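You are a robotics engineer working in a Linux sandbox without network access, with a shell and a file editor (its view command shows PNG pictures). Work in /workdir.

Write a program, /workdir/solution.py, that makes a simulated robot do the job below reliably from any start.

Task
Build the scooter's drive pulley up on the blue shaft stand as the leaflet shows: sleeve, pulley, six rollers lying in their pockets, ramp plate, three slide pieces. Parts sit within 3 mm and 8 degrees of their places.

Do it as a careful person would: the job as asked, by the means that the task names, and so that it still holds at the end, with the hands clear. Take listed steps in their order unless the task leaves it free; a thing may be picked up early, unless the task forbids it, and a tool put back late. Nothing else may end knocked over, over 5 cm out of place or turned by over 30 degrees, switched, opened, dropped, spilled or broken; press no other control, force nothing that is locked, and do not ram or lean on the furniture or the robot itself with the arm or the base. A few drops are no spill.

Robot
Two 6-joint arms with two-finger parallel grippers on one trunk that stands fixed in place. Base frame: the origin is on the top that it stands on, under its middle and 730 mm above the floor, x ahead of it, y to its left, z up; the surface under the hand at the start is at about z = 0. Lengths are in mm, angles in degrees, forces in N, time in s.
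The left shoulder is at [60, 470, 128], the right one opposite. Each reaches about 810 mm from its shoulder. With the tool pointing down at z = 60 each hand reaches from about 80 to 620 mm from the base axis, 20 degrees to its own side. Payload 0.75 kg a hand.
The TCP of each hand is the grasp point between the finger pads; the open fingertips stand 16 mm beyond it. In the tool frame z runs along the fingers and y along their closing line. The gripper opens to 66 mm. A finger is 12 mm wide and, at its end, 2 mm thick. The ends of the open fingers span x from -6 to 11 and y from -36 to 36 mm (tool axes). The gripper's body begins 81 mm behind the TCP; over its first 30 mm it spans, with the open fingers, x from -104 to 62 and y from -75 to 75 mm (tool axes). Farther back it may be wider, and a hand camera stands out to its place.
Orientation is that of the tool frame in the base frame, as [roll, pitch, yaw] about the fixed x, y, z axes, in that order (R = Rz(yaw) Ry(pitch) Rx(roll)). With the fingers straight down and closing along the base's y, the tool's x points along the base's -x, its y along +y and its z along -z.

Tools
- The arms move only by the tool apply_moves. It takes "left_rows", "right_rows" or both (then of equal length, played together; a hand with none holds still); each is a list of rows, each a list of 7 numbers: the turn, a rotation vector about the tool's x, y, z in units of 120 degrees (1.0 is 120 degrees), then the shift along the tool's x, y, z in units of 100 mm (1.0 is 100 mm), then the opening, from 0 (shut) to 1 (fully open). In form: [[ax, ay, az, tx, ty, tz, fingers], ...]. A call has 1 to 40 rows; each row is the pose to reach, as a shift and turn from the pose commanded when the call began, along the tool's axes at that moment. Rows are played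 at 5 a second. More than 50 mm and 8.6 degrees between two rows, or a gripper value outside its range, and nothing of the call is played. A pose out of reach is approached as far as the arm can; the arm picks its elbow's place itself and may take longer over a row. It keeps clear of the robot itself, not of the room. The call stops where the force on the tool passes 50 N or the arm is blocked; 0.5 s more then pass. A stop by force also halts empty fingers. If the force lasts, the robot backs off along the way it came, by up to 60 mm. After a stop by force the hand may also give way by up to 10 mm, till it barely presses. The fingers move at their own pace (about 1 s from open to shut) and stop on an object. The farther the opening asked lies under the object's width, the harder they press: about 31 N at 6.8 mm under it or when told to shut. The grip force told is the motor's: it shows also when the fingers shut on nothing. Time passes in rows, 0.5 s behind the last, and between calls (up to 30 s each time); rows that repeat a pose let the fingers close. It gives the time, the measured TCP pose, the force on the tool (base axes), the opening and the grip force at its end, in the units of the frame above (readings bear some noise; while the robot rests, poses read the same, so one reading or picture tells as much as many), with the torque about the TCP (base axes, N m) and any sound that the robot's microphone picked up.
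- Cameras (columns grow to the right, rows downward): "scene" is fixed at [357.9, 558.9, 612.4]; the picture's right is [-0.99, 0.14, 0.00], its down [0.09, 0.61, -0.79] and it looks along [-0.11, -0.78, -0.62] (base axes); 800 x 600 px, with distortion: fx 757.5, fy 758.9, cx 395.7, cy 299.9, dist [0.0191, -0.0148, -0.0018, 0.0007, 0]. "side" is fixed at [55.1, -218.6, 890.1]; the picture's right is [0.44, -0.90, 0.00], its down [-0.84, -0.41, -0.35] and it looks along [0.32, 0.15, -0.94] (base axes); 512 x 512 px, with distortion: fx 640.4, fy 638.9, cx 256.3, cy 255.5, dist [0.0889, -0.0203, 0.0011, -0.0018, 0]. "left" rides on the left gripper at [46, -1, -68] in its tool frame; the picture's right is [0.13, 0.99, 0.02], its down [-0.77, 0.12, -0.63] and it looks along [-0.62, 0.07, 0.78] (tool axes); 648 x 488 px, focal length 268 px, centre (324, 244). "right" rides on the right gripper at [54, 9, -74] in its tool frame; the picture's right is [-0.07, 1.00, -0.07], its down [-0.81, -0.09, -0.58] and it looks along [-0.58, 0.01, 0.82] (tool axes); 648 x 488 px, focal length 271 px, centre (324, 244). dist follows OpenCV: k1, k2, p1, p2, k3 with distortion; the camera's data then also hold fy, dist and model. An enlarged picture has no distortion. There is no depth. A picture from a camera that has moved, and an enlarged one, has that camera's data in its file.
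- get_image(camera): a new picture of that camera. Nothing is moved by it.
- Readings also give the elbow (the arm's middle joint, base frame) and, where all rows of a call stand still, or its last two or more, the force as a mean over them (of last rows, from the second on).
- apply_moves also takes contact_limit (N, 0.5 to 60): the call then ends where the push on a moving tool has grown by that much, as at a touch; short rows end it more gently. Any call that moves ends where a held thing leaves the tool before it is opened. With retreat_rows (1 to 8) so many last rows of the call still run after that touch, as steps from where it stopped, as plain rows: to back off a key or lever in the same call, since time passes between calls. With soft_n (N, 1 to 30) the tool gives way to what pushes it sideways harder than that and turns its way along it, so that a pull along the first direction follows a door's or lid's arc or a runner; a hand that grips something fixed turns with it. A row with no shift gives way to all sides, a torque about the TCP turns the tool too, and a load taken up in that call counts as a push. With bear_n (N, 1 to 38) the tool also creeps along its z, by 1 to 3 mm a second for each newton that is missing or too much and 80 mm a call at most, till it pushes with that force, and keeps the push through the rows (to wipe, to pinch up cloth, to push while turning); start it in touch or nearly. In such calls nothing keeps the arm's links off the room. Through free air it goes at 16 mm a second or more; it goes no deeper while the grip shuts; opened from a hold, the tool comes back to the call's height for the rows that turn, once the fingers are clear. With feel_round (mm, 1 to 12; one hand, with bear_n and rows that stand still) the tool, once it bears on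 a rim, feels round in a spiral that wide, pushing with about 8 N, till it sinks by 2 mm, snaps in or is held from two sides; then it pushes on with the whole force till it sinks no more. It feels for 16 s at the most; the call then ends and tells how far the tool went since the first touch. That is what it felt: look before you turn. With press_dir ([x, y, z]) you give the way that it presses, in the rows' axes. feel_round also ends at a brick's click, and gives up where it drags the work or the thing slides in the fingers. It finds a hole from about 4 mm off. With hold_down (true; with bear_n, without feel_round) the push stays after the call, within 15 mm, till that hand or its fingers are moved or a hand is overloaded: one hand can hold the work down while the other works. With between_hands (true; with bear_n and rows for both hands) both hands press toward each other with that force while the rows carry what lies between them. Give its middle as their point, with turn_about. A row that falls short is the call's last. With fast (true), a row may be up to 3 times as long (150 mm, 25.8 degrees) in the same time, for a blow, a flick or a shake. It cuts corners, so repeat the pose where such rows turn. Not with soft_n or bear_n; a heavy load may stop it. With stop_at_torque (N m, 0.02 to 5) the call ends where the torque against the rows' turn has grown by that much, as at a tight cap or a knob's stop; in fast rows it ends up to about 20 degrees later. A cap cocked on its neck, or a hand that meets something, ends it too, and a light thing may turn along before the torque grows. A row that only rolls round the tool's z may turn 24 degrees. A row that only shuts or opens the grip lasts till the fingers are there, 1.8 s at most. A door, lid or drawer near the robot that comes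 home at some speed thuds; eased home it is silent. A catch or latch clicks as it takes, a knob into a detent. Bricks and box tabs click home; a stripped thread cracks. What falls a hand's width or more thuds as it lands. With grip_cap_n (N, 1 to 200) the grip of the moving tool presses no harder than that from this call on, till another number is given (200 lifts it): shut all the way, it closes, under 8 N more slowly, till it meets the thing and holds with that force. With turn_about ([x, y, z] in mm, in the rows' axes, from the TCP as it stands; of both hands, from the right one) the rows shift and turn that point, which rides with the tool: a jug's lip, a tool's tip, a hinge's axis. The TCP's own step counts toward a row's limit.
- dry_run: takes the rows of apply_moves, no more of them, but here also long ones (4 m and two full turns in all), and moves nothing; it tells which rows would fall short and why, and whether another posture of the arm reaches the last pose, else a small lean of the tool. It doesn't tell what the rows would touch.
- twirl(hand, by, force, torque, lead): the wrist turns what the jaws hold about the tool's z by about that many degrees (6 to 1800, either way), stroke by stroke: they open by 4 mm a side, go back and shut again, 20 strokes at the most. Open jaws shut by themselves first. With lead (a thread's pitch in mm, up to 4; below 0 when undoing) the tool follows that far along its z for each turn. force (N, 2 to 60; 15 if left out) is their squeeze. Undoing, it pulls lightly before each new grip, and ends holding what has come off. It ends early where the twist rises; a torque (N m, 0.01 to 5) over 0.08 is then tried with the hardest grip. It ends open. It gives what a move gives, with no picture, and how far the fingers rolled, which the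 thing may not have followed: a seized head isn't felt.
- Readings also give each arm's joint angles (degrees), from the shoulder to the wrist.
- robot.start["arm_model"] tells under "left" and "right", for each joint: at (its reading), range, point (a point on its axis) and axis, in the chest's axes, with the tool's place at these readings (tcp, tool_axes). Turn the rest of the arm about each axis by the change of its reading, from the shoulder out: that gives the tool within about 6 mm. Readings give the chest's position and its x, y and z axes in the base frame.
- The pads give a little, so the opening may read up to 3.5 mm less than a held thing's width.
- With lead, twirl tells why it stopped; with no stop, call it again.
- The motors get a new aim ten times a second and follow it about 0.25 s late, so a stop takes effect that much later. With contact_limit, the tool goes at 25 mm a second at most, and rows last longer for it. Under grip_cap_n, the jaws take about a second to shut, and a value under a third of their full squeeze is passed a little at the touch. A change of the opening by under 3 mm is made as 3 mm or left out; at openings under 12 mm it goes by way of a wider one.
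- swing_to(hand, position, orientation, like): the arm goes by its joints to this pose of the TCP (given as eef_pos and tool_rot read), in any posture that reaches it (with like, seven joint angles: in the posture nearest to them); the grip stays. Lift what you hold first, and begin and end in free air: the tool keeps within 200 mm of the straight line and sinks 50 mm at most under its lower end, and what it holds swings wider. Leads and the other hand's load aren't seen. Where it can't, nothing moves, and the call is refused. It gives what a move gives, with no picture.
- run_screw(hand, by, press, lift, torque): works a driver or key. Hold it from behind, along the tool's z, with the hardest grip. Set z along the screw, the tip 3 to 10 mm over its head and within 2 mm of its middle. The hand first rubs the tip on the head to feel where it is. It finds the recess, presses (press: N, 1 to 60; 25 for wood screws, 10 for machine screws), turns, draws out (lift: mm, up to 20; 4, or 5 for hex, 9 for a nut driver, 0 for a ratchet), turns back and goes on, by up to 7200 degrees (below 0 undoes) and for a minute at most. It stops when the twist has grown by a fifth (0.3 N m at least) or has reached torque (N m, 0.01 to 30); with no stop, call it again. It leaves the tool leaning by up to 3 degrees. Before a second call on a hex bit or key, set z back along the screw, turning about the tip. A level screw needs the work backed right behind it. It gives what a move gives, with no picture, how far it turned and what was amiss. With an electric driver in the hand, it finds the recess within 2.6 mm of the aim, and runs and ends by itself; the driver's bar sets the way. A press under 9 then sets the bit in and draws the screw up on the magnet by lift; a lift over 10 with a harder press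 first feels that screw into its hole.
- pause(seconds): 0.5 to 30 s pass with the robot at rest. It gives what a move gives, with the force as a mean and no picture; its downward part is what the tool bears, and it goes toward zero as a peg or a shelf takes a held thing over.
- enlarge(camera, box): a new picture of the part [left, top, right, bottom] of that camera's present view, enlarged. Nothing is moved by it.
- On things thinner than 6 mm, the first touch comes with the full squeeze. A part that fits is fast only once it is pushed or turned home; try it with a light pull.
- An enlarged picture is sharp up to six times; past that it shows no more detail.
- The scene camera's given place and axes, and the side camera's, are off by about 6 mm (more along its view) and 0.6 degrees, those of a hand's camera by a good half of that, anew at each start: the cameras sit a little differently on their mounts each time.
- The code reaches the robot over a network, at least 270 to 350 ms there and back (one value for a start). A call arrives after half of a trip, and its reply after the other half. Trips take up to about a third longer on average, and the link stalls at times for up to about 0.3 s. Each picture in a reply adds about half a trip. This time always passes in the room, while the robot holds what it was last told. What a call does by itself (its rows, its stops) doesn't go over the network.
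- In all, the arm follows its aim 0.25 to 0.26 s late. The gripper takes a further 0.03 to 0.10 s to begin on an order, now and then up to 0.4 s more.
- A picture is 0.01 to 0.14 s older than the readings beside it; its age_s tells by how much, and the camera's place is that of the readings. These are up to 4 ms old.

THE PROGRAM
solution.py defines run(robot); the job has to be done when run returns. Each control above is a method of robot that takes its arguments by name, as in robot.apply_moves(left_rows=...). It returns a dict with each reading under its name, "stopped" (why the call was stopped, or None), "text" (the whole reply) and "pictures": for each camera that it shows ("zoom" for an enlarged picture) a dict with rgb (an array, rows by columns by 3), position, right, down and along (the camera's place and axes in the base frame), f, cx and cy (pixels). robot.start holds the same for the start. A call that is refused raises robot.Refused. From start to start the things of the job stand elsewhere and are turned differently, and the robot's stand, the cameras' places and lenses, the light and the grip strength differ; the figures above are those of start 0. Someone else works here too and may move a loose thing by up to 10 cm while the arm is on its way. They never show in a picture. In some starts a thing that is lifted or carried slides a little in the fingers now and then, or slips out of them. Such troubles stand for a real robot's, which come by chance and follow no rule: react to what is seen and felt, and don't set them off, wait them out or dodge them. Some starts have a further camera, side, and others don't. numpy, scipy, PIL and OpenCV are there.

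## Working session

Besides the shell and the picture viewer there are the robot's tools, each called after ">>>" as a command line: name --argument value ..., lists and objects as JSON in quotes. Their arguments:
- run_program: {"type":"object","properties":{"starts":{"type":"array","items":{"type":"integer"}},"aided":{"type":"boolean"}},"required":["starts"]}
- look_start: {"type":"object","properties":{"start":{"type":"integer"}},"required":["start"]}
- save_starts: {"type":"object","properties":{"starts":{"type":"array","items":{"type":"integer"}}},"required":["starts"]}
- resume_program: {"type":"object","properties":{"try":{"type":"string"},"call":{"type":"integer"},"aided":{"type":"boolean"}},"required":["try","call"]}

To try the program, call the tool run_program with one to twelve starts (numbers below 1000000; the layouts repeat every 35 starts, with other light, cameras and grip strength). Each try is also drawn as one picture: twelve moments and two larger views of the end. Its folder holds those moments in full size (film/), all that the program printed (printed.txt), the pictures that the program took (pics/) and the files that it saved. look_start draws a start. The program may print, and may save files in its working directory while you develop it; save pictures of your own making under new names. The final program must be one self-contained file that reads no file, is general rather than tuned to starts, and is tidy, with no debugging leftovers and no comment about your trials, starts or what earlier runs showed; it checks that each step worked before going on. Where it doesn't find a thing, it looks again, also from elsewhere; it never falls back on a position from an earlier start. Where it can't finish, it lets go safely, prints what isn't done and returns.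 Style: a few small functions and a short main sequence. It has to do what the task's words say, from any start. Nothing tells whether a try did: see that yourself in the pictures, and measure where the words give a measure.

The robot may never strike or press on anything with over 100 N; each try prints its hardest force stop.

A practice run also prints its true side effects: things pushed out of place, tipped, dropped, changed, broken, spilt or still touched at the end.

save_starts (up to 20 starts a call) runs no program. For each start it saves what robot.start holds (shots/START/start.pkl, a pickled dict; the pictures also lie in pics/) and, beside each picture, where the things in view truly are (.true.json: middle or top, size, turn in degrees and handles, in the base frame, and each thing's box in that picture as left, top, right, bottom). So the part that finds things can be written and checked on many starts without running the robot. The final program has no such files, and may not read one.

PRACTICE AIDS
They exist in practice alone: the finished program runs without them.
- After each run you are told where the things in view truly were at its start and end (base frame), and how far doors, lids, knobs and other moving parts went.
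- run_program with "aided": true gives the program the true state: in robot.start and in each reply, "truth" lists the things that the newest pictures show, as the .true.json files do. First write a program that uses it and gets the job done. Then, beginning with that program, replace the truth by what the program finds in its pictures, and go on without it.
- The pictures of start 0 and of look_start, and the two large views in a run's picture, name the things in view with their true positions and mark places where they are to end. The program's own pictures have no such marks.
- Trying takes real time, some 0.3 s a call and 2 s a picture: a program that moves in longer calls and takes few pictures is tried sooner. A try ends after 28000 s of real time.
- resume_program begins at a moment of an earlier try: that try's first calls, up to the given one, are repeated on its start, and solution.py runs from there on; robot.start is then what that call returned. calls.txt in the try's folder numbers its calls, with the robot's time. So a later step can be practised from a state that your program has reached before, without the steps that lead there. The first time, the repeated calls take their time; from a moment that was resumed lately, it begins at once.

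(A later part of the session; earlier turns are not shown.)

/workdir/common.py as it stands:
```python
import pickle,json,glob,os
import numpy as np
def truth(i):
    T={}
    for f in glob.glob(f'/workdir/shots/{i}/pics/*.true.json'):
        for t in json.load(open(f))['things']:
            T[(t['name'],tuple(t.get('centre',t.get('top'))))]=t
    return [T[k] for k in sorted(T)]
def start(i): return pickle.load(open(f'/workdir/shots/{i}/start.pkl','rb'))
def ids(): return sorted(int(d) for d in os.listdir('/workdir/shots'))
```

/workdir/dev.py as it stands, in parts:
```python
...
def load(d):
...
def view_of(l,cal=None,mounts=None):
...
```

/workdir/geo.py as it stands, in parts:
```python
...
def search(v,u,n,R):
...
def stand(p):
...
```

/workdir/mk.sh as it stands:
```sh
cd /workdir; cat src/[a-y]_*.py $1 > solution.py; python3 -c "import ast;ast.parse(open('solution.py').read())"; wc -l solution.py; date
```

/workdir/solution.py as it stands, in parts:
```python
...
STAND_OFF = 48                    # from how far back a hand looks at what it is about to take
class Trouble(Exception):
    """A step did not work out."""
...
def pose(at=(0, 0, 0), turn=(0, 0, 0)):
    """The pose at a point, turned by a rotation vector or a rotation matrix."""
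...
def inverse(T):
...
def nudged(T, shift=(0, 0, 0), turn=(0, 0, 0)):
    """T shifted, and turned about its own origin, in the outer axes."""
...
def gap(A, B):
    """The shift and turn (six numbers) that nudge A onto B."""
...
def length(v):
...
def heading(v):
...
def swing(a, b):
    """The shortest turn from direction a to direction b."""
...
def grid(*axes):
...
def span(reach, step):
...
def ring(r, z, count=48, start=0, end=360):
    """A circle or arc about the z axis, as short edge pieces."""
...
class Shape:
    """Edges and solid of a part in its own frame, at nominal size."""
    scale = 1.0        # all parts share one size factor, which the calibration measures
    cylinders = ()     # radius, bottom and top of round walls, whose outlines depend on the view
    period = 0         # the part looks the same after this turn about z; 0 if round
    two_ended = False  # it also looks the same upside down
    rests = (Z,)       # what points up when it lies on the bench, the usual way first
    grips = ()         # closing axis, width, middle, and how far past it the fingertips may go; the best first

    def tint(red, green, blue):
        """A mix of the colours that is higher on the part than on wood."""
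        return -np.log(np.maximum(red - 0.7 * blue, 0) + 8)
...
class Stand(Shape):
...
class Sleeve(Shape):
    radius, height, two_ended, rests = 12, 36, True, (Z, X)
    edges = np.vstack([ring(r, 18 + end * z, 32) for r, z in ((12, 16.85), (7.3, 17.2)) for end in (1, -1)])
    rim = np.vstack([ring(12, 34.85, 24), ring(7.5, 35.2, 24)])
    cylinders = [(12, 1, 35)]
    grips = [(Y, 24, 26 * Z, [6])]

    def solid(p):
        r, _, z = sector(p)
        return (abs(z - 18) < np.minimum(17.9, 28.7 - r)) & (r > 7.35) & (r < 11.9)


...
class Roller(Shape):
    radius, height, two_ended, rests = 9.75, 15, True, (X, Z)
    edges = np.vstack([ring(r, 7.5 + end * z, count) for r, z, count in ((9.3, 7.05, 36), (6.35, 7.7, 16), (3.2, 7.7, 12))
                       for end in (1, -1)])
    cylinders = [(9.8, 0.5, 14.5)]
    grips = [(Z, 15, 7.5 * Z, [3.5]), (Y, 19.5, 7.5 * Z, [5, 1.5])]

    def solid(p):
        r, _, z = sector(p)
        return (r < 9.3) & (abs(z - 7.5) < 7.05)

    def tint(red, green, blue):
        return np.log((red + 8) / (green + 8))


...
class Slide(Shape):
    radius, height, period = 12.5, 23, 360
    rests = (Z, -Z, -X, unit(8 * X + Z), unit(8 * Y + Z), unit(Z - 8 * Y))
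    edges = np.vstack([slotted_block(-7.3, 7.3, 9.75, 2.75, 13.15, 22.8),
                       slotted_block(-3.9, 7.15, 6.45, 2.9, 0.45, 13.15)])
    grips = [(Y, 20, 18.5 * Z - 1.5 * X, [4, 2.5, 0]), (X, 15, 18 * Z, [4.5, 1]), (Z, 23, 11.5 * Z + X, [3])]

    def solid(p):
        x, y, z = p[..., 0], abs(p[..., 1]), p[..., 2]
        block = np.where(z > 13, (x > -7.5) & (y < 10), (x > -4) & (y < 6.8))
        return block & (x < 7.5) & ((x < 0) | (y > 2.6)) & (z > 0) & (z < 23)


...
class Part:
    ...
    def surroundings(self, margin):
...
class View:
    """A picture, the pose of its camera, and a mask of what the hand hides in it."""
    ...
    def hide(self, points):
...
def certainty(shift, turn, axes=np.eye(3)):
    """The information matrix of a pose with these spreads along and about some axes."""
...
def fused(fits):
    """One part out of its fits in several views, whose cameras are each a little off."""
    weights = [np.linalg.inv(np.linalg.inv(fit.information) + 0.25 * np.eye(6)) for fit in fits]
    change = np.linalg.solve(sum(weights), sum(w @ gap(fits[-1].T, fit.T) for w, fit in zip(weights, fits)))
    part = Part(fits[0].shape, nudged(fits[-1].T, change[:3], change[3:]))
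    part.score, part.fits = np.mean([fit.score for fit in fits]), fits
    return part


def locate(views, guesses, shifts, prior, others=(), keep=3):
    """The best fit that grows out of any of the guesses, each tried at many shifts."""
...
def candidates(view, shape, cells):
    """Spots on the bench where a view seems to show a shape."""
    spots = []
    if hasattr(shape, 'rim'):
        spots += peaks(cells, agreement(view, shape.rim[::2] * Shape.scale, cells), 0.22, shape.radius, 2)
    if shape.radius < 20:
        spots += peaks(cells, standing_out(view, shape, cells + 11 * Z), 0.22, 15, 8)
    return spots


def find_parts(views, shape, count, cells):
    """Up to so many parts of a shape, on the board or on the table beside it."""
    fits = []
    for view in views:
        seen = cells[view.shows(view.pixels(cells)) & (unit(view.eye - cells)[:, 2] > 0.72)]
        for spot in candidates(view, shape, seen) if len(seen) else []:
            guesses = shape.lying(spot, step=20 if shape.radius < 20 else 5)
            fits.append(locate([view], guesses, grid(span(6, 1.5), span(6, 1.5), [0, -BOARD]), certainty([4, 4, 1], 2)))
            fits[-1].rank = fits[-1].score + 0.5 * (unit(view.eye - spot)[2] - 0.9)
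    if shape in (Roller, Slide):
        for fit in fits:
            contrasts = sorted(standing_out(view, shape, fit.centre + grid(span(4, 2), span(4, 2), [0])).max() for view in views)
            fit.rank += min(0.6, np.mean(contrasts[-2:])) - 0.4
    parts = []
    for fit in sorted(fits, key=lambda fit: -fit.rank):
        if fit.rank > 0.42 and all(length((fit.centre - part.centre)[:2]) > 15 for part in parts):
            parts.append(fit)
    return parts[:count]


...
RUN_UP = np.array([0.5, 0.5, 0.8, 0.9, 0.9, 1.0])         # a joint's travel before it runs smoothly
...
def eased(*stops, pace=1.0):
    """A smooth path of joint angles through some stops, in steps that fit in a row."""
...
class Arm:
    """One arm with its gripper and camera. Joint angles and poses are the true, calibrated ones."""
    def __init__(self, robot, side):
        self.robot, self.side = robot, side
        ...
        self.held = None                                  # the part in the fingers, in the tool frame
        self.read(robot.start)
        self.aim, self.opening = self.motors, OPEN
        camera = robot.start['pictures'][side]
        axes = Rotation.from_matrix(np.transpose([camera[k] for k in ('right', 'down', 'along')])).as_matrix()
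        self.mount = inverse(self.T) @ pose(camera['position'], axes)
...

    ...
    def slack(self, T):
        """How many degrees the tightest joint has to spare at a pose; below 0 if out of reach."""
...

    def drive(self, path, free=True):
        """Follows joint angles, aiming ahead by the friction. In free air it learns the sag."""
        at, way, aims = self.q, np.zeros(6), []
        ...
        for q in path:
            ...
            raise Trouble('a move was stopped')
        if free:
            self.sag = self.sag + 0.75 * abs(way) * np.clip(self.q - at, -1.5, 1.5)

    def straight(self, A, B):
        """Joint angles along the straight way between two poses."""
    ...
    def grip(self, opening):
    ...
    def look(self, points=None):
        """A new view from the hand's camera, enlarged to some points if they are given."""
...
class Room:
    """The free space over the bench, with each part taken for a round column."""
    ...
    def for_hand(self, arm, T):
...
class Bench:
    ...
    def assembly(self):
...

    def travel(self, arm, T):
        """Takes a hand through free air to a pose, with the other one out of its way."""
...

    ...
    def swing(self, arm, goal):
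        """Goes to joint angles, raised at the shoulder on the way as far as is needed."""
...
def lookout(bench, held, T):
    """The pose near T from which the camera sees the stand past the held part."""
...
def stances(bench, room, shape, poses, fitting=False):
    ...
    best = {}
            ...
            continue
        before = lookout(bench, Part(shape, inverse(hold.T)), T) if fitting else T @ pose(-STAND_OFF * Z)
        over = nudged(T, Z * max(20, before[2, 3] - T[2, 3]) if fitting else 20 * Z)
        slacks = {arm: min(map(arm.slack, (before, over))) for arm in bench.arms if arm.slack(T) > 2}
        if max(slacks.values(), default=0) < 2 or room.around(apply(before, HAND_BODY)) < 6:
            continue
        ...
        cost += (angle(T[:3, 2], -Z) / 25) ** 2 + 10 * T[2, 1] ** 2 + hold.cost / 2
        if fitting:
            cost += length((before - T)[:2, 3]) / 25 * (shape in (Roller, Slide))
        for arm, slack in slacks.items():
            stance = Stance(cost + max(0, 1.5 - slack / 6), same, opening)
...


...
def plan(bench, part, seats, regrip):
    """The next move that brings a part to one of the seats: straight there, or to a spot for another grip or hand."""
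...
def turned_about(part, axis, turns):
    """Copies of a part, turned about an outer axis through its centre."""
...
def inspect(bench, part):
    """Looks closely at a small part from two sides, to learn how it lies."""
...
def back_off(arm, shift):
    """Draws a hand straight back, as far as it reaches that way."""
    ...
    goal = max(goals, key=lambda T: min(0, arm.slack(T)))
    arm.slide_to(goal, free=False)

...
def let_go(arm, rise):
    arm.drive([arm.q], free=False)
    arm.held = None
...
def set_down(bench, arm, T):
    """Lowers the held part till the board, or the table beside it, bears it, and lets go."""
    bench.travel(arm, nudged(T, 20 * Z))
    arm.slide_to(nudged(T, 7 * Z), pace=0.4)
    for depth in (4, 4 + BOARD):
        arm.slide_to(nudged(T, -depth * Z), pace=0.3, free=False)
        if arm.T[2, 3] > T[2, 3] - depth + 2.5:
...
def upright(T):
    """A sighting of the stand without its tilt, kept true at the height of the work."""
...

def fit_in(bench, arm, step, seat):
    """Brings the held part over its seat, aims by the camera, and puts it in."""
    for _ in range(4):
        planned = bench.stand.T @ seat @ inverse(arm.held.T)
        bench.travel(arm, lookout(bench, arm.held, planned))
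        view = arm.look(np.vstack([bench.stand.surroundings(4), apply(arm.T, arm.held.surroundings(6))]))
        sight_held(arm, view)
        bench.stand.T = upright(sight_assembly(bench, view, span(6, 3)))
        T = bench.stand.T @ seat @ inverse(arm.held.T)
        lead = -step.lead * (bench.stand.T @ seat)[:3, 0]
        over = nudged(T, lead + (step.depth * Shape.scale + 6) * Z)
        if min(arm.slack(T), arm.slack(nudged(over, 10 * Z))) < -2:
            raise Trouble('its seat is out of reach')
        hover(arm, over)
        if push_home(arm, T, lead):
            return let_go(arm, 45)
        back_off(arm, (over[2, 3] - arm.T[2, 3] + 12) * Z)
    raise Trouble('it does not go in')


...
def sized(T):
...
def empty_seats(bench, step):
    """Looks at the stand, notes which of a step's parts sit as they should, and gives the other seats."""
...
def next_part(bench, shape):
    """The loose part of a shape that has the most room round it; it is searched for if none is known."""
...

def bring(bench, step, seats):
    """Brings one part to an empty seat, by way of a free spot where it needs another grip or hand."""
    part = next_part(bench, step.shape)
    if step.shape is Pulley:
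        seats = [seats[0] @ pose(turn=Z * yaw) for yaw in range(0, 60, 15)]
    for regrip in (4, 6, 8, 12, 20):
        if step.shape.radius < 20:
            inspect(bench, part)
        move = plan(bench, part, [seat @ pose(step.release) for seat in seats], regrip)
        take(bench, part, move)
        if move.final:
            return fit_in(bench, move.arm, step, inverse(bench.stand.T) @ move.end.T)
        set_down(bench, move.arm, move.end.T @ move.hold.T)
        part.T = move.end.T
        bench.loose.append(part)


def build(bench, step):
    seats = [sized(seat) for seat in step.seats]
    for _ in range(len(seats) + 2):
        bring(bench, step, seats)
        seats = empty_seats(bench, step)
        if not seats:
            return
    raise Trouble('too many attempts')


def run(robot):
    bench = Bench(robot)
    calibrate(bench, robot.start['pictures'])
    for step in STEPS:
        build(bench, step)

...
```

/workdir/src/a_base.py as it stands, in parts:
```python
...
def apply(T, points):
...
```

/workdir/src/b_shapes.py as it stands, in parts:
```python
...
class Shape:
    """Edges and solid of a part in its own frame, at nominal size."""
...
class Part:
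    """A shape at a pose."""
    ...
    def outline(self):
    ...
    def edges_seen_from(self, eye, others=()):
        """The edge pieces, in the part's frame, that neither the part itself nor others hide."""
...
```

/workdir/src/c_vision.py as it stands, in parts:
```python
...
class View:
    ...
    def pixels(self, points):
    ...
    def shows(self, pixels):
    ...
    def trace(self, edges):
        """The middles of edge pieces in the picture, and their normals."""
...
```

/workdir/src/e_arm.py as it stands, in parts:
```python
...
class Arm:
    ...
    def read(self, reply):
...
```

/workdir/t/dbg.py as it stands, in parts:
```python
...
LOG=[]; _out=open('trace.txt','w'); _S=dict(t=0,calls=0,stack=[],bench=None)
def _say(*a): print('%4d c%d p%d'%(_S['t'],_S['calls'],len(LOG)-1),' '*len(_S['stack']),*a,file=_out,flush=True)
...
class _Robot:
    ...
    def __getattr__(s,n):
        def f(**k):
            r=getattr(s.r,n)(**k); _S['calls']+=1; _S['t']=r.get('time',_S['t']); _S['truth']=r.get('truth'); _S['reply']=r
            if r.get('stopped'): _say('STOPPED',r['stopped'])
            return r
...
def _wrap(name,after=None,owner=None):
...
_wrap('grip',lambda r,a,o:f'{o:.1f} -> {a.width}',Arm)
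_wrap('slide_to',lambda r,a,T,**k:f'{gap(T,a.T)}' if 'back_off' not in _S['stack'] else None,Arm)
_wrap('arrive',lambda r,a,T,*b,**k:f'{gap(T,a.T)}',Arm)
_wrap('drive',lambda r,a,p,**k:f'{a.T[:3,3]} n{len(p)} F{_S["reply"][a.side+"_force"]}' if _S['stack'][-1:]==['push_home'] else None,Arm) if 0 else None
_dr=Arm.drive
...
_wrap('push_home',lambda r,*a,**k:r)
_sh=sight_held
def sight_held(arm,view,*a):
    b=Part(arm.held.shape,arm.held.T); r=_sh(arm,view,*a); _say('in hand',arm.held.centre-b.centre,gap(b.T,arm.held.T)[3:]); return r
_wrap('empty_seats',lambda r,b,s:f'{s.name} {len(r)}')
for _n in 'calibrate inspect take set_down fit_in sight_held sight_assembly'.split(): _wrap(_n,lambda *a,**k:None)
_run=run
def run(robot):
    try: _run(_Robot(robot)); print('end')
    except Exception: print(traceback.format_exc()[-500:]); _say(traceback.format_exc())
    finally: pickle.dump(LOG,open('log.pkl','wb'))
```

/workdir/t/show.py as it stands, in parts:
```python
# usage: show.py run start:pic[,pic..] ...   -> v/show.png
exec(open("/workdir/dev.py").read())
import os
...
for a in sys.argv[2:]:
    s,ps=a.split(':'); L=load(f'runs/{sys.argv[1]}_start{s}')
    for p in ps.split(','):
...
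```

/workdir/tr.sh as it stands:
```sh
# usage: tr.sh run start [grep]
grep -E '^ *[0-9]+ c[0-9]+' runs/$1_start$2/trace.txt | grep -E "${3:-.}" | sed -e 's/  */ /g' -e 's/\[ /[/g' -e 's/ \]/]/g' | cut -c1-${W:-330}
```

```bash
cd /workdir && for s in 1 3; do echo == $s; sh tr.sh 013 $s 'calib|locate|hand|push_home|plan|TROU'; done; python3 t/show.py 013 0:26 1:-1 2:26,27,28,23
```

```text
== 1
 170 c34 p12 solve_calibration [-3.2 202.4 82.4 6.] 0.99 [0.9 -0.1 -0.2 -0.8 -0.3 2.7] [-1.9 0.3 -0.1 3.8 -0.1 -3.8] 
 278 c56 p21 locate Sleeve [385.5 -13.3 20.5] yaw 66.7 tilt 0.5 score 0.87 moved [-0.1 -0.6 1.1] 
 278 c56 p21 locate Sleeve [385.5 -13.4 20.6] yaw 69.3 tilt 0.6 score 0.86 moved [-0. -0.1 0.1] 
 278 c56 p21 plan right final=True cost 0.3=0.1+0.2 w 23 open 35 lean 9,10 
 293 c59 p22 locate Sleeve [385.7 -13.2 20.5] yaw 81.2 tilt 0.4 score 0.83 moved [0.2 0.2 -0.1] 
 320 c67 p23 locate Sleeve [172.4 65.7 97.6] yaw -155.1 tilt 4.1 score 0.61 moved [-1.3 -0.1 -2.2] 
 320 c67 p23 in hand [-1.6 -0.6 2.] [0.1 3.5 0.4]
 320 c67 p23 locate Stand [202.4 82.4 37.7] yaw 62.3 tilt 0.2 score 0.87 moved [-0.1 -0.1 0.7] 
 340 c73 p23 push_home True 
 348 c78 p24 locate Stand [202.9 82.3 37.4] yaw 26.7 tilt 0.3 score 0.87 moved [0.5 -0.2 -0.3] 
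 348 c78 p24 locate Sleeve [202.4 82.1 33.] yaw 21.1 tilt 0.5 score 0.94 moved [-0.5 -0.1 -0.6] 
 348 c78 p24 plan left final=True cost 0.0=0.0+0.0 w 36 open 48 lean 0,0 
 375 c83 p25 locate Pulley [216.7 267.1 27.1] yaw -79.5 tilt 0.5 score 0.82 moved [1. 0.6 0.2] 
 396 c90 p26 locate Pulley [279.5 71.3 97.5] yaw -8.5 tilt 0.9 score 0.73 moved [0.1 -0.1 -0.4] 
 396 c90 p26 in hand [-0.1 -0. 0.4] [-0. -0.3 -0.3]
 396 c90 p26 locate Stand [213.9 79. 37.4] yaw 37.7 tilt 0.1 score 0.47 moved [10.9 -3.3 -0.1] 
 396 c90 p26 TROUBLE sight_assembly the stand is no longer where it was
== 3
 145 c33 p12 solve_calibration [-5.8 242.7 -15.8 3.3] 1.00 [-2.8 0.6 -0.6 4.2 -0.1 -5.3] [1.5 -0.1 0.2 -2.3 0.6 1.1] 
 230 c50 p20 locate Sleeve [347.6 85.6 16.8] yaw 112.3 tilt 0.8 score 0.79 moved [0.7 -0.6 0.5] 
 230 c50 p20 locate Sleeve [347.7 85.1 17.2] yaw -113.5 tilt 0.9 score 0.79 moved [0.1 -0.5 0.4] 
 230 c50 p20 plan left final=True cost 0.0=0.0+0.0 w 23 open 35 lean 1,0 
 242 c53 p21 locate Sleeve [347.9 86.5 17.3] yaw 163.9 tilt 179.7 score 0.82 moved [0.2 1.4 0.1] 
 255 c59 p22 locate Sleeve [251.9 18.1 94.3] yaw -87.6 tilt 177.9 score 0.70 moved [-0.4 0.6 -1.1] 
 255 c59 p22 in hand [-0.4 0.5 1.1] [0.2 2.2 -0.3]
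 255 c59 p22 locate Stand [242.9 -15.8 33.2] yaw -55.3 tilt 0.2 score 0.91 moved [0.2 0. -0.3] 
 281 c68 p22 push_home True 
 291 c73 p23 locate Stand [243.4 -17.5 33.2] yaw -31.0 tilt 0.3 score 0.90 moved [0.4 -1.7 -0.] 
 291 c73 p23 locate Sleeve [242.8 -17.7 29.1] yaw -21.3 tilt 2.1 score 0.78 moved [-0.5 -0.2 -0.3] 
 291 c73 p23 plan left final=True cost 0.0=0.0+0.0 w 35 open 47 lean 1,0 
 299 c75 p24 locate Pulley [191.7 160. 22.2] yaw 14.1 tilt 0.6 score 0.70 moved [-1.2 0.8 -1.7] 
 320 c82 p25 locate Pulley [323.3 -22.4 93.1] yaw -2.8 tilt 0.6 score 0.62 moved [-0.1 0.2 -2.1] 
 320 c82 p25 in hand [0.1 0.1 2.1] [-0. 0.5 -0.6]
 320 c82 p25 locate Stand [231.4 -29.6 33.2] yaw 0.0 tilt 0.0 score 0.00 moved [-12. -12. 0.] 
 320 c82 p25 TROUBLE sight_assembly the stand is no longer where it was
```

View /workdir/v/show.png

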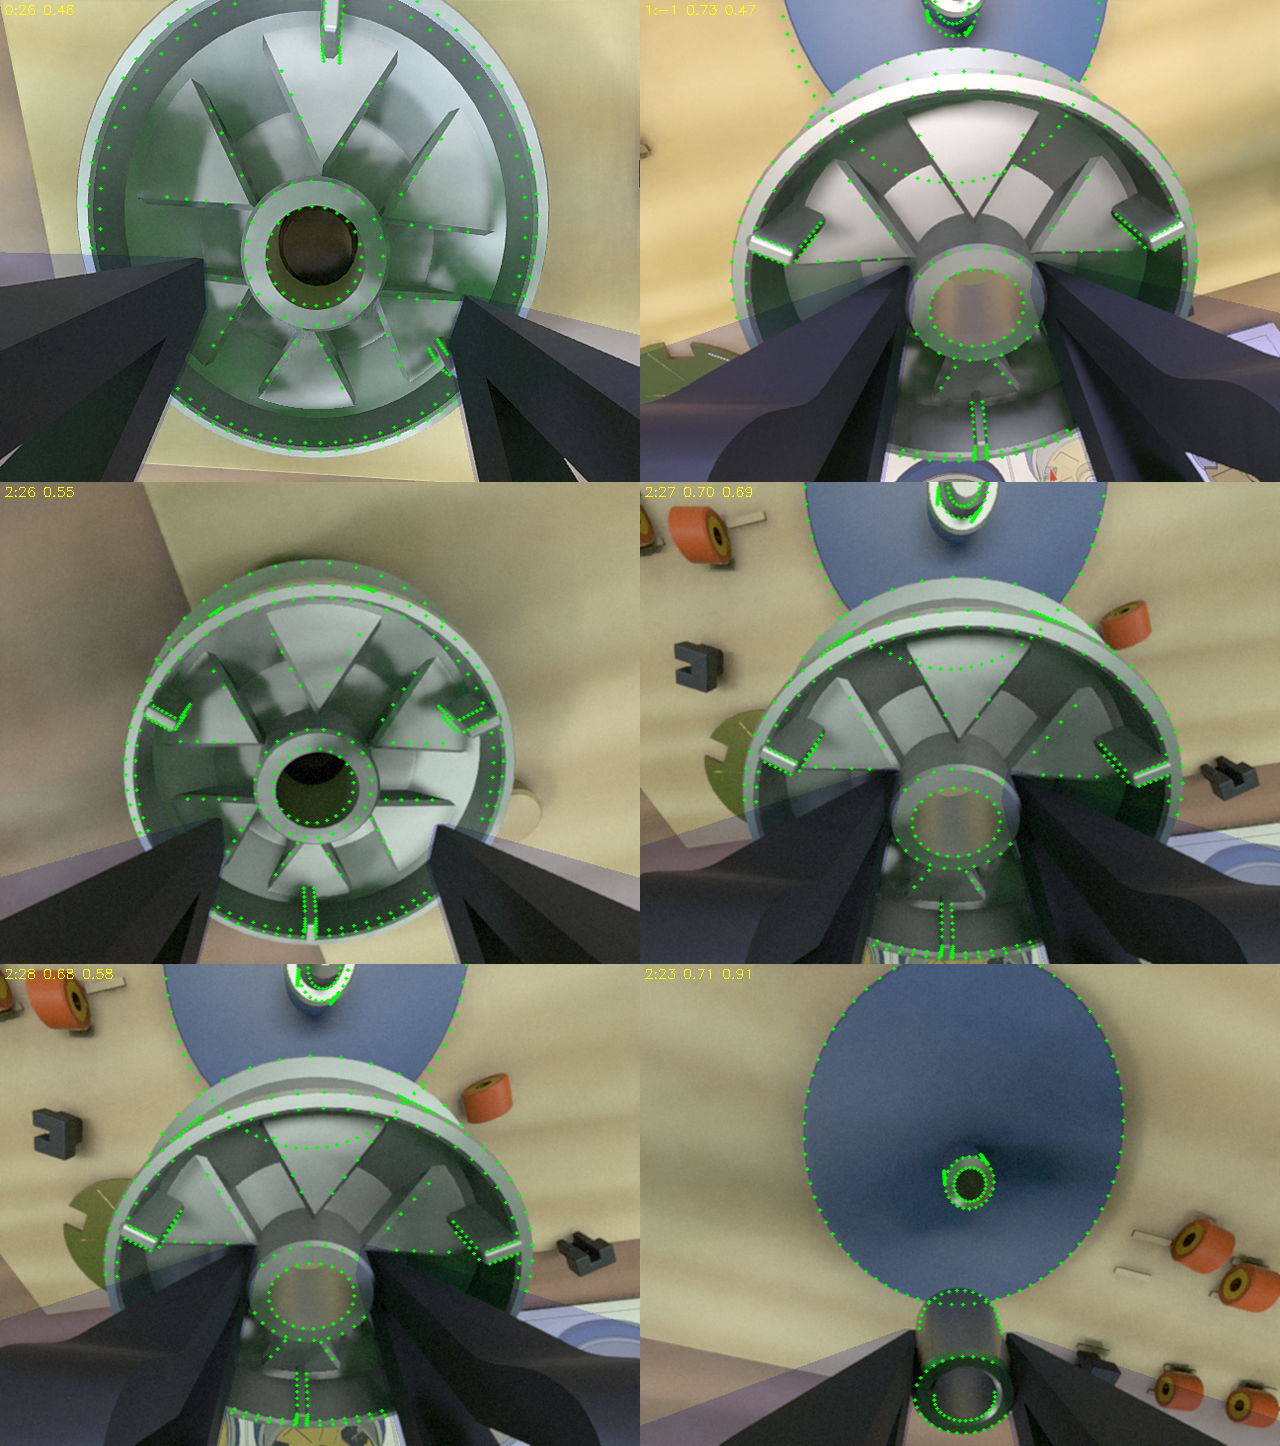

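```bash
cd /workdir && cat > t/held.py <<'E'
# usage: held.py run start:pic[,pic..] ...  crop to first fit, with and without dots
exec(open("/workdir/dev.py").read())
import os
ims=[]; size=int(os.environ.get('S',330)); K=int(os.environ.get('K',0))
for a in sys.argv[2:]:
    s,ps=a.split(':'); L=load(f'runs/{sys.argv[1]}_start{s}')
    for p in ps.split(','):
        l=L[int(p)]; Shape.scale=l['scale']; v=view_of(l); n,T,sc=l['fits'][K]; P=Part(globals()[n],T)
        u=v.pixels(P.outline()); c=(u.min(0)+u.max(0))/2; h=np.ptp(u,axis=0).max()/2+int(os.environ.get('P',12)); z=size/(2*h)
        M=np.array([[z,0,size/2-z*c[0]],[0,z,size/2-z*c[1]]])
        im=cv2.warpAffine((255*(v.rgb[...,::-1]/255)**float(os.environ.get('G',.6))).astype(np.uint8),M,(size,size),flags=cv2.INTER_CUBIC); b=im.copy()
        e=v.trace(apply(P.T,P.edges_seen_from(v.eye)))[0]
        for q in e[v.shows(e)]: cv2.circle(b,tuple(((M@np.r_[q,1])*16).astype(int).tolist()),18,(0,255,0),-1,cv2.LINE_AA,4)
        cv2.putText(b,f"{s}:{p} {sc:.2f}",(4,14),0,.45,(0,255,255),1); ims+=[im,b] if int(os.environ.get('R',1)) else [b]
n=int(os.environ.get('N',4)); M=np.zeros((size*-(-len(ims)//n),size*min(n,len(ims)),3),np.uint8)
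for k,i in enumerate(ims): M[k//n*size:k//n*size+size,k%n*size:k%n*size+size]=i
cv2.imwrite('v/show.png',M)
E
python3 t/held.py 013 0:24 1:23 2:23 3:22
```

```text
(no output)
```

View /workdir/v/show.png

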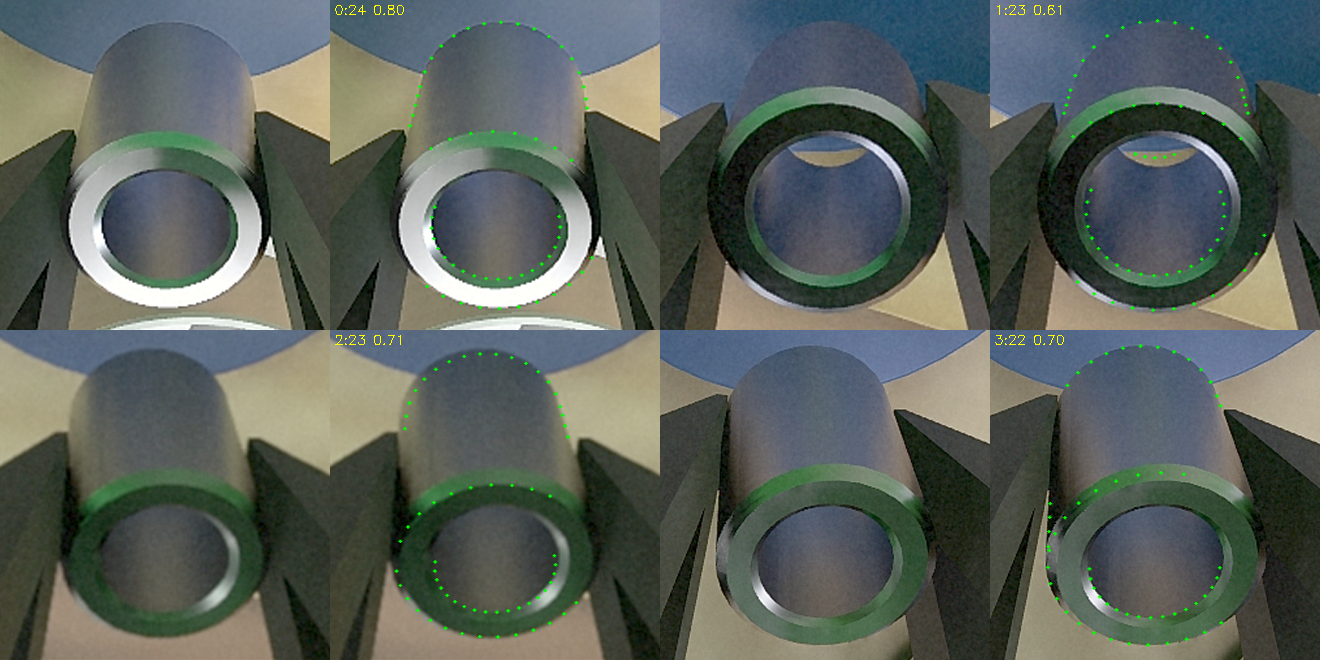

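```bash
cd /workdir && cat > ed.py <<'E'
import glob
def rep(a,b,count=1):
    hits=[f for f in glob.glob('/workdir/src/*.py')+['/workdir/t/dbg.py'] if a in open(f).read()]
    assert len(hits)==1,(hits,a)
    s=open(hits[0]).read(); assert s.count(a)==count,(s.count(a),a); open(hits[0],'w').write(s.replace(a,b))
def fn(name,new):
    """replace a whole top-level function/class or a method (name starts with spaces)"""
    import re
    ind=name[:len(name)-len(name.lstrip())]; pat=re.compile(r'^'+ind+r'(?:def|class) '+name.strip()+r'[(:].*?(?=^\s{0,%d}\S|\Z)'%len(ind) if 0 else r'^'+ind+r'(?:def|class) '+name.strip()+r'[(:][^\n]*\n(?:\n*'+ind+r' +[^\n]*\n)*',re.M)
    hits=[f for f in glob.glob('/workdir/src/*.py') if pat.search(open(f).read())]
    assert len(hits)==1,(hits,name)
    s=open(hits[0]).read(); assert len(pat.findall(s))==1; new=new.strip('\n')
    s=pat.sub(lambda m:new+'\n' if new else '',s)
    if not new: s=s.replace('\n\n\n\n\n','\n\n\n').replace('\n\n\n    def','\n\n    def')
    open(hits[0],'w').write(s.rstrip('\n')+'\n')
E
python3 - <<'E'
from ed import *
rep('''    edges = np.vstack([ring(r, 18 + end * z, 32) for r, z in ((12, 16.85), (7.3, 17.2)) for end in (1, -1)])
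''','''    edges = np.vstack([ring(r, 18 + end * z, 28) for r, z in ((12, 17), (11, 18), (8.3, 18), (7.3, 17))
                       for end in (1, -1)])
''')
rep('''        return (abs(z - 18) < np.minimum(17.9, 28.7 - r)) & (r > 7.35) & (r < 11.9)
''','''        return (abs(z - 18) < np.minimum(17.9, 19.1 - abs(r - 9.65))) & (r > 7.35) & (r < 11.9)


class SleevedStand(Stand):
    edges = np.vstack([Stand.edges, Sleeve.edges + 10 * Z])
    cylinders = [(7, 46, 61), (12, 11, 45)]
''')
rep("np.linalg.inv(np.linalg.inv(fit.information) + 0.25 * np.eye(6))","np.linalg.inv(10 * np.linalg.inv(fit.information) + 0.15 * np.eye(6))")
# arm
rep('''        camera = robot.start['pictures'][side]
''','''        self.first_picture = camera = robot.start['pictures'][side]
''')
rep('''    def drive(self, path, free=True):
        """Follows joint angles, aiming ahead by the friction. In free air it learns the sag."""''','''    def drive(self, path, learn=0.7):
        """Follows joint angles, aiming ahead by the friction, and puts a share of the miss down to sag."""''')
rep('''        if free:
            self.sag = self.sag + 0.75 * abs(way) * np.clip(self.q - at, -1.5, 1.5)
''','''        self.sag = self.sag + learn * abs(way) * np.clip(self.q - at, -1.5, 1.5)
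        if self.held and self.width < 5:
            raise Trouble('it has slipped out of the fingers')
''')
fn('    slide_to','''
    def slide_to(self, T, pace=0.6, learn=0):
        self.drive(eased(*self.straight(self.T, T), pace=pace), learn)
''')
fn('    arrive','''
    def arrive(self, T, side, learn):
        """Comes to a pose from one side, with a run-up for each joint so that it ends repeatably."""
        start = nudged(T, side)
        last = self.straight(start, T)
        back = last[0] - np.where(last[-1] < last[0] - 0.03, -RUN_UP, RUN_UP)
        self.drive([*eased(*self.straight(self.T, start), back, pace=0.7), *eased(back, *last, pace=0.4)], learn)
''')
fn('lookout','''
def above(bench, held, T):
    """The pose over T at which the held part clears the shaft."""
    return nudged(T, Z * (bench.level + Stand.height + 14 - apply(T, held.outline())[:, 2].min()))
''')
rep('''        before = lookout(bench, Part(shape, inverse(hold.T)), T) if fitting else T @ pose(-STAND_OFF * Z)
        over = nudged(T, Z * max(20, before[2, 3] - T[2, 3]) if fitting else 20 * Z)
        slacks = {arm: min(map(arm.slack, (before, over))) for arm in bench.arms if arm.slack(T) > 2}
''','''        before = above(bench, Part(shape, inverse(hold.T)), T) if fitting else T @ pose(-STAND_OFF * Z)
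        slacks = {arm: min(arm.slack(before), arm.slack(nudged(T, 20 * Z))) for arm in bench.arms if arm.slack(T) > 2}
''')
rep('''        if fitting:
            cost += length((before - T)[:2, 3]) / 25 * (shape in (Roller, Slide))
''','')
rep("    arm.slide_to(goal, free=False)","    arm.slide_to(goal)")
fn('take','''
def sight_loose(arm, part):
    """Where a part lies that the hand is just about to take."""
    heights, spread = ([0], 0.25) if part.shape.small else (span(8, 4), 3)
    seen = locate([arm.look(part.surroundings(15))], turned_about(part, Z, span(8, 4)),
                  grid(span(12, 1), span(12, 1), heights), certainty([4, 4, spread], 2))
    if seen.score < 0.5:
        raise Trouble('it is no longer where it was')
    if part.shape.period:
        return seen.T
    return nudged(part.T, gap(part.T, seen.T)[:3], swing(part.T[:3, 2], seen.T[:3, 2]))


def take(bench, shape, move):
    """Looks once more from just before the part, grips it and lifts it."""
    arm, hold = move.arm, move.hold
    arm.opening = move.start.opening
    bench.travel(arm, move.start.T @ hold.T @ pose(-STAND_OFF * Z))
    lying = sight_loose(arm, Part(shape, move.start.T))
    aim = T = lying @ hold.T
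    if min(arm.slack(T), arm.slack(nudged(T, 20 * Z))) < -2:
        raise Trouble('it is out of reach')
    arm.slide_to(T @ pose(-20 * Z), learn=0.5)
    for _ in range(3):
        arm.slide_to(aim, pace=0.4)
        miss = gap(arm.T, T)[:3]
        if length(miss) < 1.8:
            break
        aim = nudged(T, np.clip(0.5 * miss, -2, 2))
    if length(miss) < 4:
        arm.grip(0)
    if not -4 < arm.width - hold.width < 1.5:
        arm.grip(move.start.opening)
        back_off(arm, -STAND_OFF * T[:3, 2])
        raise Trouble('the fingers missed it')
    arm.held, arm.taken_at = Part(shape, nudged(inverse(hold.T), apply(inverse(arm.T), T[:3, 3]) * [1, 0, 1])), arm.T
    back_off(arm, 35 * Z)
''')
rep("    arm.drive([arm.q], free=False)","    arm.drive([arm.q], learn=0)")
rep("    arm.slide_to(nudged(T, 7 * Z), pace=0.4)","    arm.slide_to(nudged(T, 7 * Z), pace=0.4, learn=0.5)")
rep("pace=0.3, free=False)","pace=0.3)")
fn('sight_held','''
def sight_held(arm):
    """Measures how the held part sits in the fingers, where it can slide and swivel between the pads."""
    axes, part = arm.T[:3, :3], Part(arm.held.shape, arm.T @ arm.held.T)
    view = arm.look(part.surroundings(8))
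    if part.shape.small:
        view = View(view.rgb, view.f, view.middle, view.T)
    guesses = turned_about(part, axes[:, 1], [0] if part.shape is Roller else span(15, 3))
    depths, spread = ([0], 0.3) if part.shape.small else (span(6, 1.5), 2)
    prior = certainty([2, 0.5, spread], [0.5, 4, 0.5 if part.shape.small else 3], axes)
    seen = locate([view], guesses, grid(span(8, 1), span(1, 1), depths) @ axes.T, prior, keep=5)
    if seen.score < 0.4:
        raise Trouble('it sits askew in the fingers')
    arm.held.T = inverse(arm.T) @ seen.T
''')
fn('sight_assembly','''
def sight_assembly(bench, view, turns=span(6, 3)):
    """Measures where the stand is. Once the pulley is on, its ribs give the stand's frame its yaw."""
    mark = bench.landmark()
    seen = locate([view], turned_about(mark, Z, turns), grid(span(12, 1.5), span(12, 1.5), [0]),
                  certainty([4, 4, 0.5], [0.4, 0.4, 3]), [p for p in bench.assembly() if p.shape is not mark.shape])
    if seen.score < 0.5:
        raise Trouble('the stand is no longer where it was')
    return seen.T @ inverse(mark.T) @ bench.stand.T
''')
rep('''    def travel(self, arm, T):''','''    def landmark(self):
        """What best shows the assembly's place."""
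        parts = self.assembly()
        return parts[2] if len(parts) > 2 else Part(SleevedStand if self.built else Stand, self.stand.T)

    def travel(self, arm, T):''')
fn('hover','''
def lookouts(bench, arm, T):
    """Poses near T from which the camera sees the assembly past the held part; one to each side of a big part."""
    view, room, start = arm.view(arm.first_picture), Room(bench), above(bench, arm.held, T)
    view.hide(apply(arm.T, arm.held.surroundings(3)))
    points = np.vstack([bench.landmark().outline(), apply(T, arm.held.outline())])

    def merit(P):
        shown = view.shows(view.pixels(apply(arm.T @ inverse(P), points))).mean()
        return min(shown, 0.75) - length(gap(P, T)) / 400 + min(0, arm.slack(P) - 1) + min(0, room.for_hand(arm, P) - 8)

    level = pose(turn=Z * heading(T[:3, 0]))
    sides = [span(40, 20)] if arm.held.shape.small else [np.arange(0, 180, 20), -np.arange(0, 180, 20)]
    return [max((nudged(start, shift) for shift in apply(level, grid(span(90, 15), side, [0, 20, 45, 75]))), key=merit)
            for side in sides]


def take_aim(bench, arm, seat):
    """Measures the assembly and the held part with the same camera. Gives the hand's pose with the part seated."""
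    sightings = []
    for T in lookouts(bench, arm, bench.stand.T @ seat @ inverse(arm.held.T)):
        bench.travel(arm, T)
        view = arm.look(bench.landmark().surroundings(8))
        view.hide(apply(arm.T, arm.held.surroundings(3)))
        sightings.append(upright(sight_assembly(bench, view)))
    bench.stand.T = nudged(sightings[0], *gap(sightings[0], sightings[-1]).reshape(2, 3) / 2)
    sight_held(arm)
    return bench.stand.T @ seat @ inverse(arm.held.T)


def hover(arm, T):
    for learn in (0.5, 0.4, 0.3):
        arm.arrive(T, 10 * Z, learn)
        if length(gap(arm.T, T)[:2]) < 1:
            break
''')
fn('push_home','''
def sink(arm, T, lead):
    """Lowers the held part in short, gentle steps till it is at T or catches. Gives how far short it is."""
    short = arm.T[2, 3] - T[2, 3]
    for _ in range(14):
        goal = max(-4, short - 8)
        arm.slide_to(nudged(T, goal * Z + lead * (short > 17)), pace=0.3)
        before, short = short, arm.T[2, 3] - T[2, 3]
        if short < 1 or before - short < 2:
            break
    return short


def likeliest(misses):
    """Where beside its measured place a seat most likely is, given the spots at which the part has caught."""
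    spots = grid(span(3.5, 0.25), span(3.5, 0.25), [0])
    odds = np.exp(-(length(spots) / 1.6) ** 2)
    for miss in misses:
        odds[length(spots - miss) < 1.1] *= 0.1
    return spots[(np.exp(-(length(spots[:, None] - spots) / 1.1) ** 2) @ odds).argmax()]
''')
fn('fit_in','''
def fit_in(bench, arm, step, seat):
    """Puts the held part into its seat. Where it catches, it is lifted and tried a little to one side."""
    for _ in range(3):
        T, misses = take_aim(bench, arm, seat), []
        lead, short = -step.lead * (bench.stand.T @ seat)[:3, 0], step.depth * Shape.scale
        if min(arm.slack(T), arm.slack(above(bench, arm.held, T))) < -2:
            raise Trouble('its seat is out of reach')
        while len(misses) < 4:
            aim = nudged(T, likeliest(misses))
            hover(arm, nudged(aim, lead + (short + 5) * Z))
            short = sink(arm, aim, lead)
            if short < 3:
                return let_go(arm, 45)
            misses.append(gap(T, arm.T)[:3] * [1, 1, 0])
            back_off(arm, 10 * Z)
        arm.slide_to(above(bench, arm.held, T))
    raise Trouble('it does not go in')
''')
rep('''    cylinders = ()     #''','''    small = False      # its size in a picture says little about its distance
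    cylinders = ()     #''')
rep("    radius, height, two_ended, rests = 12, 36, True, (Z, X)","    radius, height, small, two_ended, rests = 12, 36, True, True, (Z, X)")
rep("    radius, height, two_ended, rests = 9.75, 15, True, (X, Z)","    radius, height, small, two_ended, rests = 9.75, 15, True, True, (X, Z)")
rep("    radius, height, period = 12.5, 23, 360","    radius, height, small, period = 12.5, 23, True, 360")
rep("    if shape.radius < 20:\n        spots","    if shape.small:\n        spots")
rep("step=20 if shape.radius < 20 else 5","step=20 if shape.small else 5")
rep('''        self.read(robot.start)
''','''        self.taken_at = None                              # the hand's pose when it gripped that part
        self.read(robot.start)
''')
fn('bring','''
def bring(bench, step, seats):
    """Brings one part to an empty seat, by way of a free spot where it needs another grip or hand."""
    part = next_part(bench, step.shape)
    if step.shape is Pulley:
        seats = [seats[0] @ pose(turn=Z * yaw) for yaw in range(0, 60, 15)]
    for regrip in (4, 6, 8, 12, 20):
        try:
            if step.shape.small:
                inspect(bench, part)
            move = plan(bench, part, [seat @ pose(step.release) for seat in seats], regrip)
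            take(bench, step.shape, move)
        finally:
            bench.loose.remove(part)
        if move.final:
            return fit_in(bench, move.arm, step, inverse(bench.stand.T) @ move.end.T)
        set_down(bench, move.arm, move.end.T @ inverse(move.arm.held.T))
        part.T = move.end.T
        bench.loose.append(part)


def free_hand(bench):
    """Raises the working hand, and puts what it still holds back where it came from."""
    arm = bench.working
    if arm.width < 5:
        arm.held = None
    back_off(arm, max(0, bench.level + 130 - arm.T[2, 3]) * Z)
    if arm.held:
        set_down(bench, arm, arm.taken_at)
''')
fn('build','''
def build(bench, step):
    """Fits a step's parts one by one, and looks at the stand after each."""
    seats = [sized(seat) for seat in step.seats]
    for _ in range(len(seats) + 3):
        try:
            bring(bench, step, seats)
        except Trouble as trouble:
            print(f'{step.name}: {trouble}')
            free_hand(bench)
        seats = empty_seats(bench, step)
        if not seats:
            return
    raise Trouble('too many attempts')
''')
s=open('t/dbg.py').read()
a=s.index("_wrap('drive'"); b=s.index("_wrap('empty_seats'")
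s=s[:a]+'''_sl=Arm.slide_to
def _slide(a,T,**k):
    _sl(a,T,**k)
    if _S['stack'][-1:]==['sink']: _S['push'].append('%s%.0fN'%(gap(_S['goal'],a.T)[:3],_S['reply'][a.side+'_force'][2]))
Arm.slide_to=_slide
_ph=sink
def sink(arm,T,*a,**k): _S['goal']=T; _S['push']=[]; return _ph(arm,T,*a,**k)
_wrap('sink',lambda r,*a,**k:'%.1f '%r+' '.join(_S['push'][-4:]))
_sh=sight_held
def sight_held(arm,*a):
    b=Part(arm.held.shape,arm.held.T); r=_sh(arm,*a); _say('in hand',arm.held.centre-b.centre,gap(b.T,arm.held.T)[3:]); return r
'''+s[b:]
s=s.replace("if 'back_off' not in _S['stack'] else None","if not {'back_off','sink'}&set(_S['stack']) else None").replace("print(traceback.format_exc()[-500:])","print(traceback.format_exc()[-200:])")
s=s.replace("_S['reply']=r\n","_S['reply']=r; CALLS.append((n,_S['stack'][:],{a:b for a,b in r.items() if a not in('pictures','text','truth')},[(A.aim,A.sag) for A in _S['bench'].arms]))\n").replace("LOG=[];","LOG=[]; CALLS=[];").replace("pickle.dump(LOG,open('log.pkl','wb'))","pickle.dump(LOG,open('log.pkl','wb')); pickle.dump(CALLS,open('calls.pkl','wb'))")
s=s.replace("sight_held sight_assembly'","sight_held sight_assembly back_off free_hand bring'")
open('t/dbg.py','w').write(s)
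E
sh mk.sh t/dbg.py; python3 -m pyflakes solution.py 2>&1 | head; cat t/fake.py | head -30; cat t/p1.py
```

```text
1346 solution.py
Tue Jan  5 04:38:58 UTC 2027
python3.13: No module named pyflakes
# kinematic stand-in to catch plain errors
import sys; sys.path.insert(0,'/workdir')
import numpy as np,common
from scipy.spatial.transform import Rotation as Ro
class Fake:
    class Refused(Exception): pass
    def __init__(s,i):
        s.start=common.start(i); s.start['truth']=common.truth(i); s.r=dict(s.start); s.r['stopped']=None; s.rows=0; s.calls=0
    def apply_moves(s,**k):
        for h in('left','right'):
            rows=k.get(h+'_rows')
            if rows:
                a=np.vstack([np.zeros(7),rows]); assert len(rows)<=40; s.rows+=len(rows); s.calls+=1
                assert np.linalg.norm(np.diff(a[:,3:6],axis=0),axis=1).max()<.5
                Q=Ro.from_rotvec(a[:,:3]*120,degrees=True); assert np.degrees((Q[:-1].inv()*Q[1:]).magnitude()).max()<8.6
                R=Ro.from_euler('xyz',s.r[h+'_tool_rot'],degrees=True)
                s.r[h+'_eef_pos']=s.r[h+'_eef_pos']+R.apply(a[-1,3:6]*100); s.r[h+'_tool_rot']=(R*Q[-1]).as_euler('xyz',degrees=True); s.r[h+'_gripper_width']=66*a[-1,6]
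        return dict(s.r)
    def get_image(s,camera): return s.r
    def enlarge(s,camera,box): return dict(pictures=dict(zoom=s.r['pictures'][camera]))
if __name__=='__main__':
    import solution,os,time; os.chdir('/tmp'); f=Fake(int(sys.argv[1])); t=time.time(); solution.run(f); print(f.rows,f.calls,time.time()-t)
exec(open("/workdir/dev.py").read())
SH={'drive':Pulley,'gold':Plate,'red r':Roller,'steel':Sleeve,'black':Slide}
def bench_of(i):
    class R: start=common.start(i)
    B=Bench(R); tr=common.truth(i); get=lambda n:[t for t in tr if n in t['name']]
    Shape.scale=get('board')[0]['size'][0]/500; holds.cache_clear()
    foot=lambda t:np.r_[t['centre'][:2],t['foot_top_z'][0]]
    B.stand=Part(Stand,pose(foot(get('stand')[0]))); t=get('leaflet')[0]; B.leaflet=Part(Leaflet,pose(foot(t),Z*(t['yaw']+90))@pose(X*-96.5))
    for n,sh in SH.items():
        for t in get(n): B.loose+=turned_about(sh.lying(foot(t),[sh.rests[4 if sh is Slide and t['tilt']>30 else 0]])[0],Z,[t['yaw']+90*(sh is Roller)])
    B.spots=grid([125],[0],[B.level]); return B
if __name__=='__main__':
  for i in map(int,sys.argv[1:]):
    B=bench_of(i); out=[]; t0=time.time()
    for step in STEPS:
        seats=[sized(s) for s in step.seats]
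        while seats:
            part=next_part(B,step.shape); ss=[seats[0]@pose(turn=Z*y) for y in range(0,60,15)] if step.shape is Pulley else seats; o=step.shape.__name__[:3]
            for rg in (4,6,8,12):
                try: m=plan(B,part,[s@pose(step.release) for s in ss],rg)
                except Trouble: o+=' FAIL'; m=None; break
                o+=f' {m.arm.side[0].upper()}{m.start.cost:.1f}+{m.end.cost:.1f}'; part.T=m.end.T
                if m.final: break
            B.loose.remove(part); k=int(np.argmin([part.misfit(B.stand.T@s)[0] for s in seats])); B.built.append(Part(step.shape,seats.pop(k))); out.append(o)
            if step.shape is Pulley and m: B.stand.T=m.end.T@inverse(B.built[-1].T)
    print(i,f'{time.time()-t0:.0f}s',' | '.join(out),flush=True)
```

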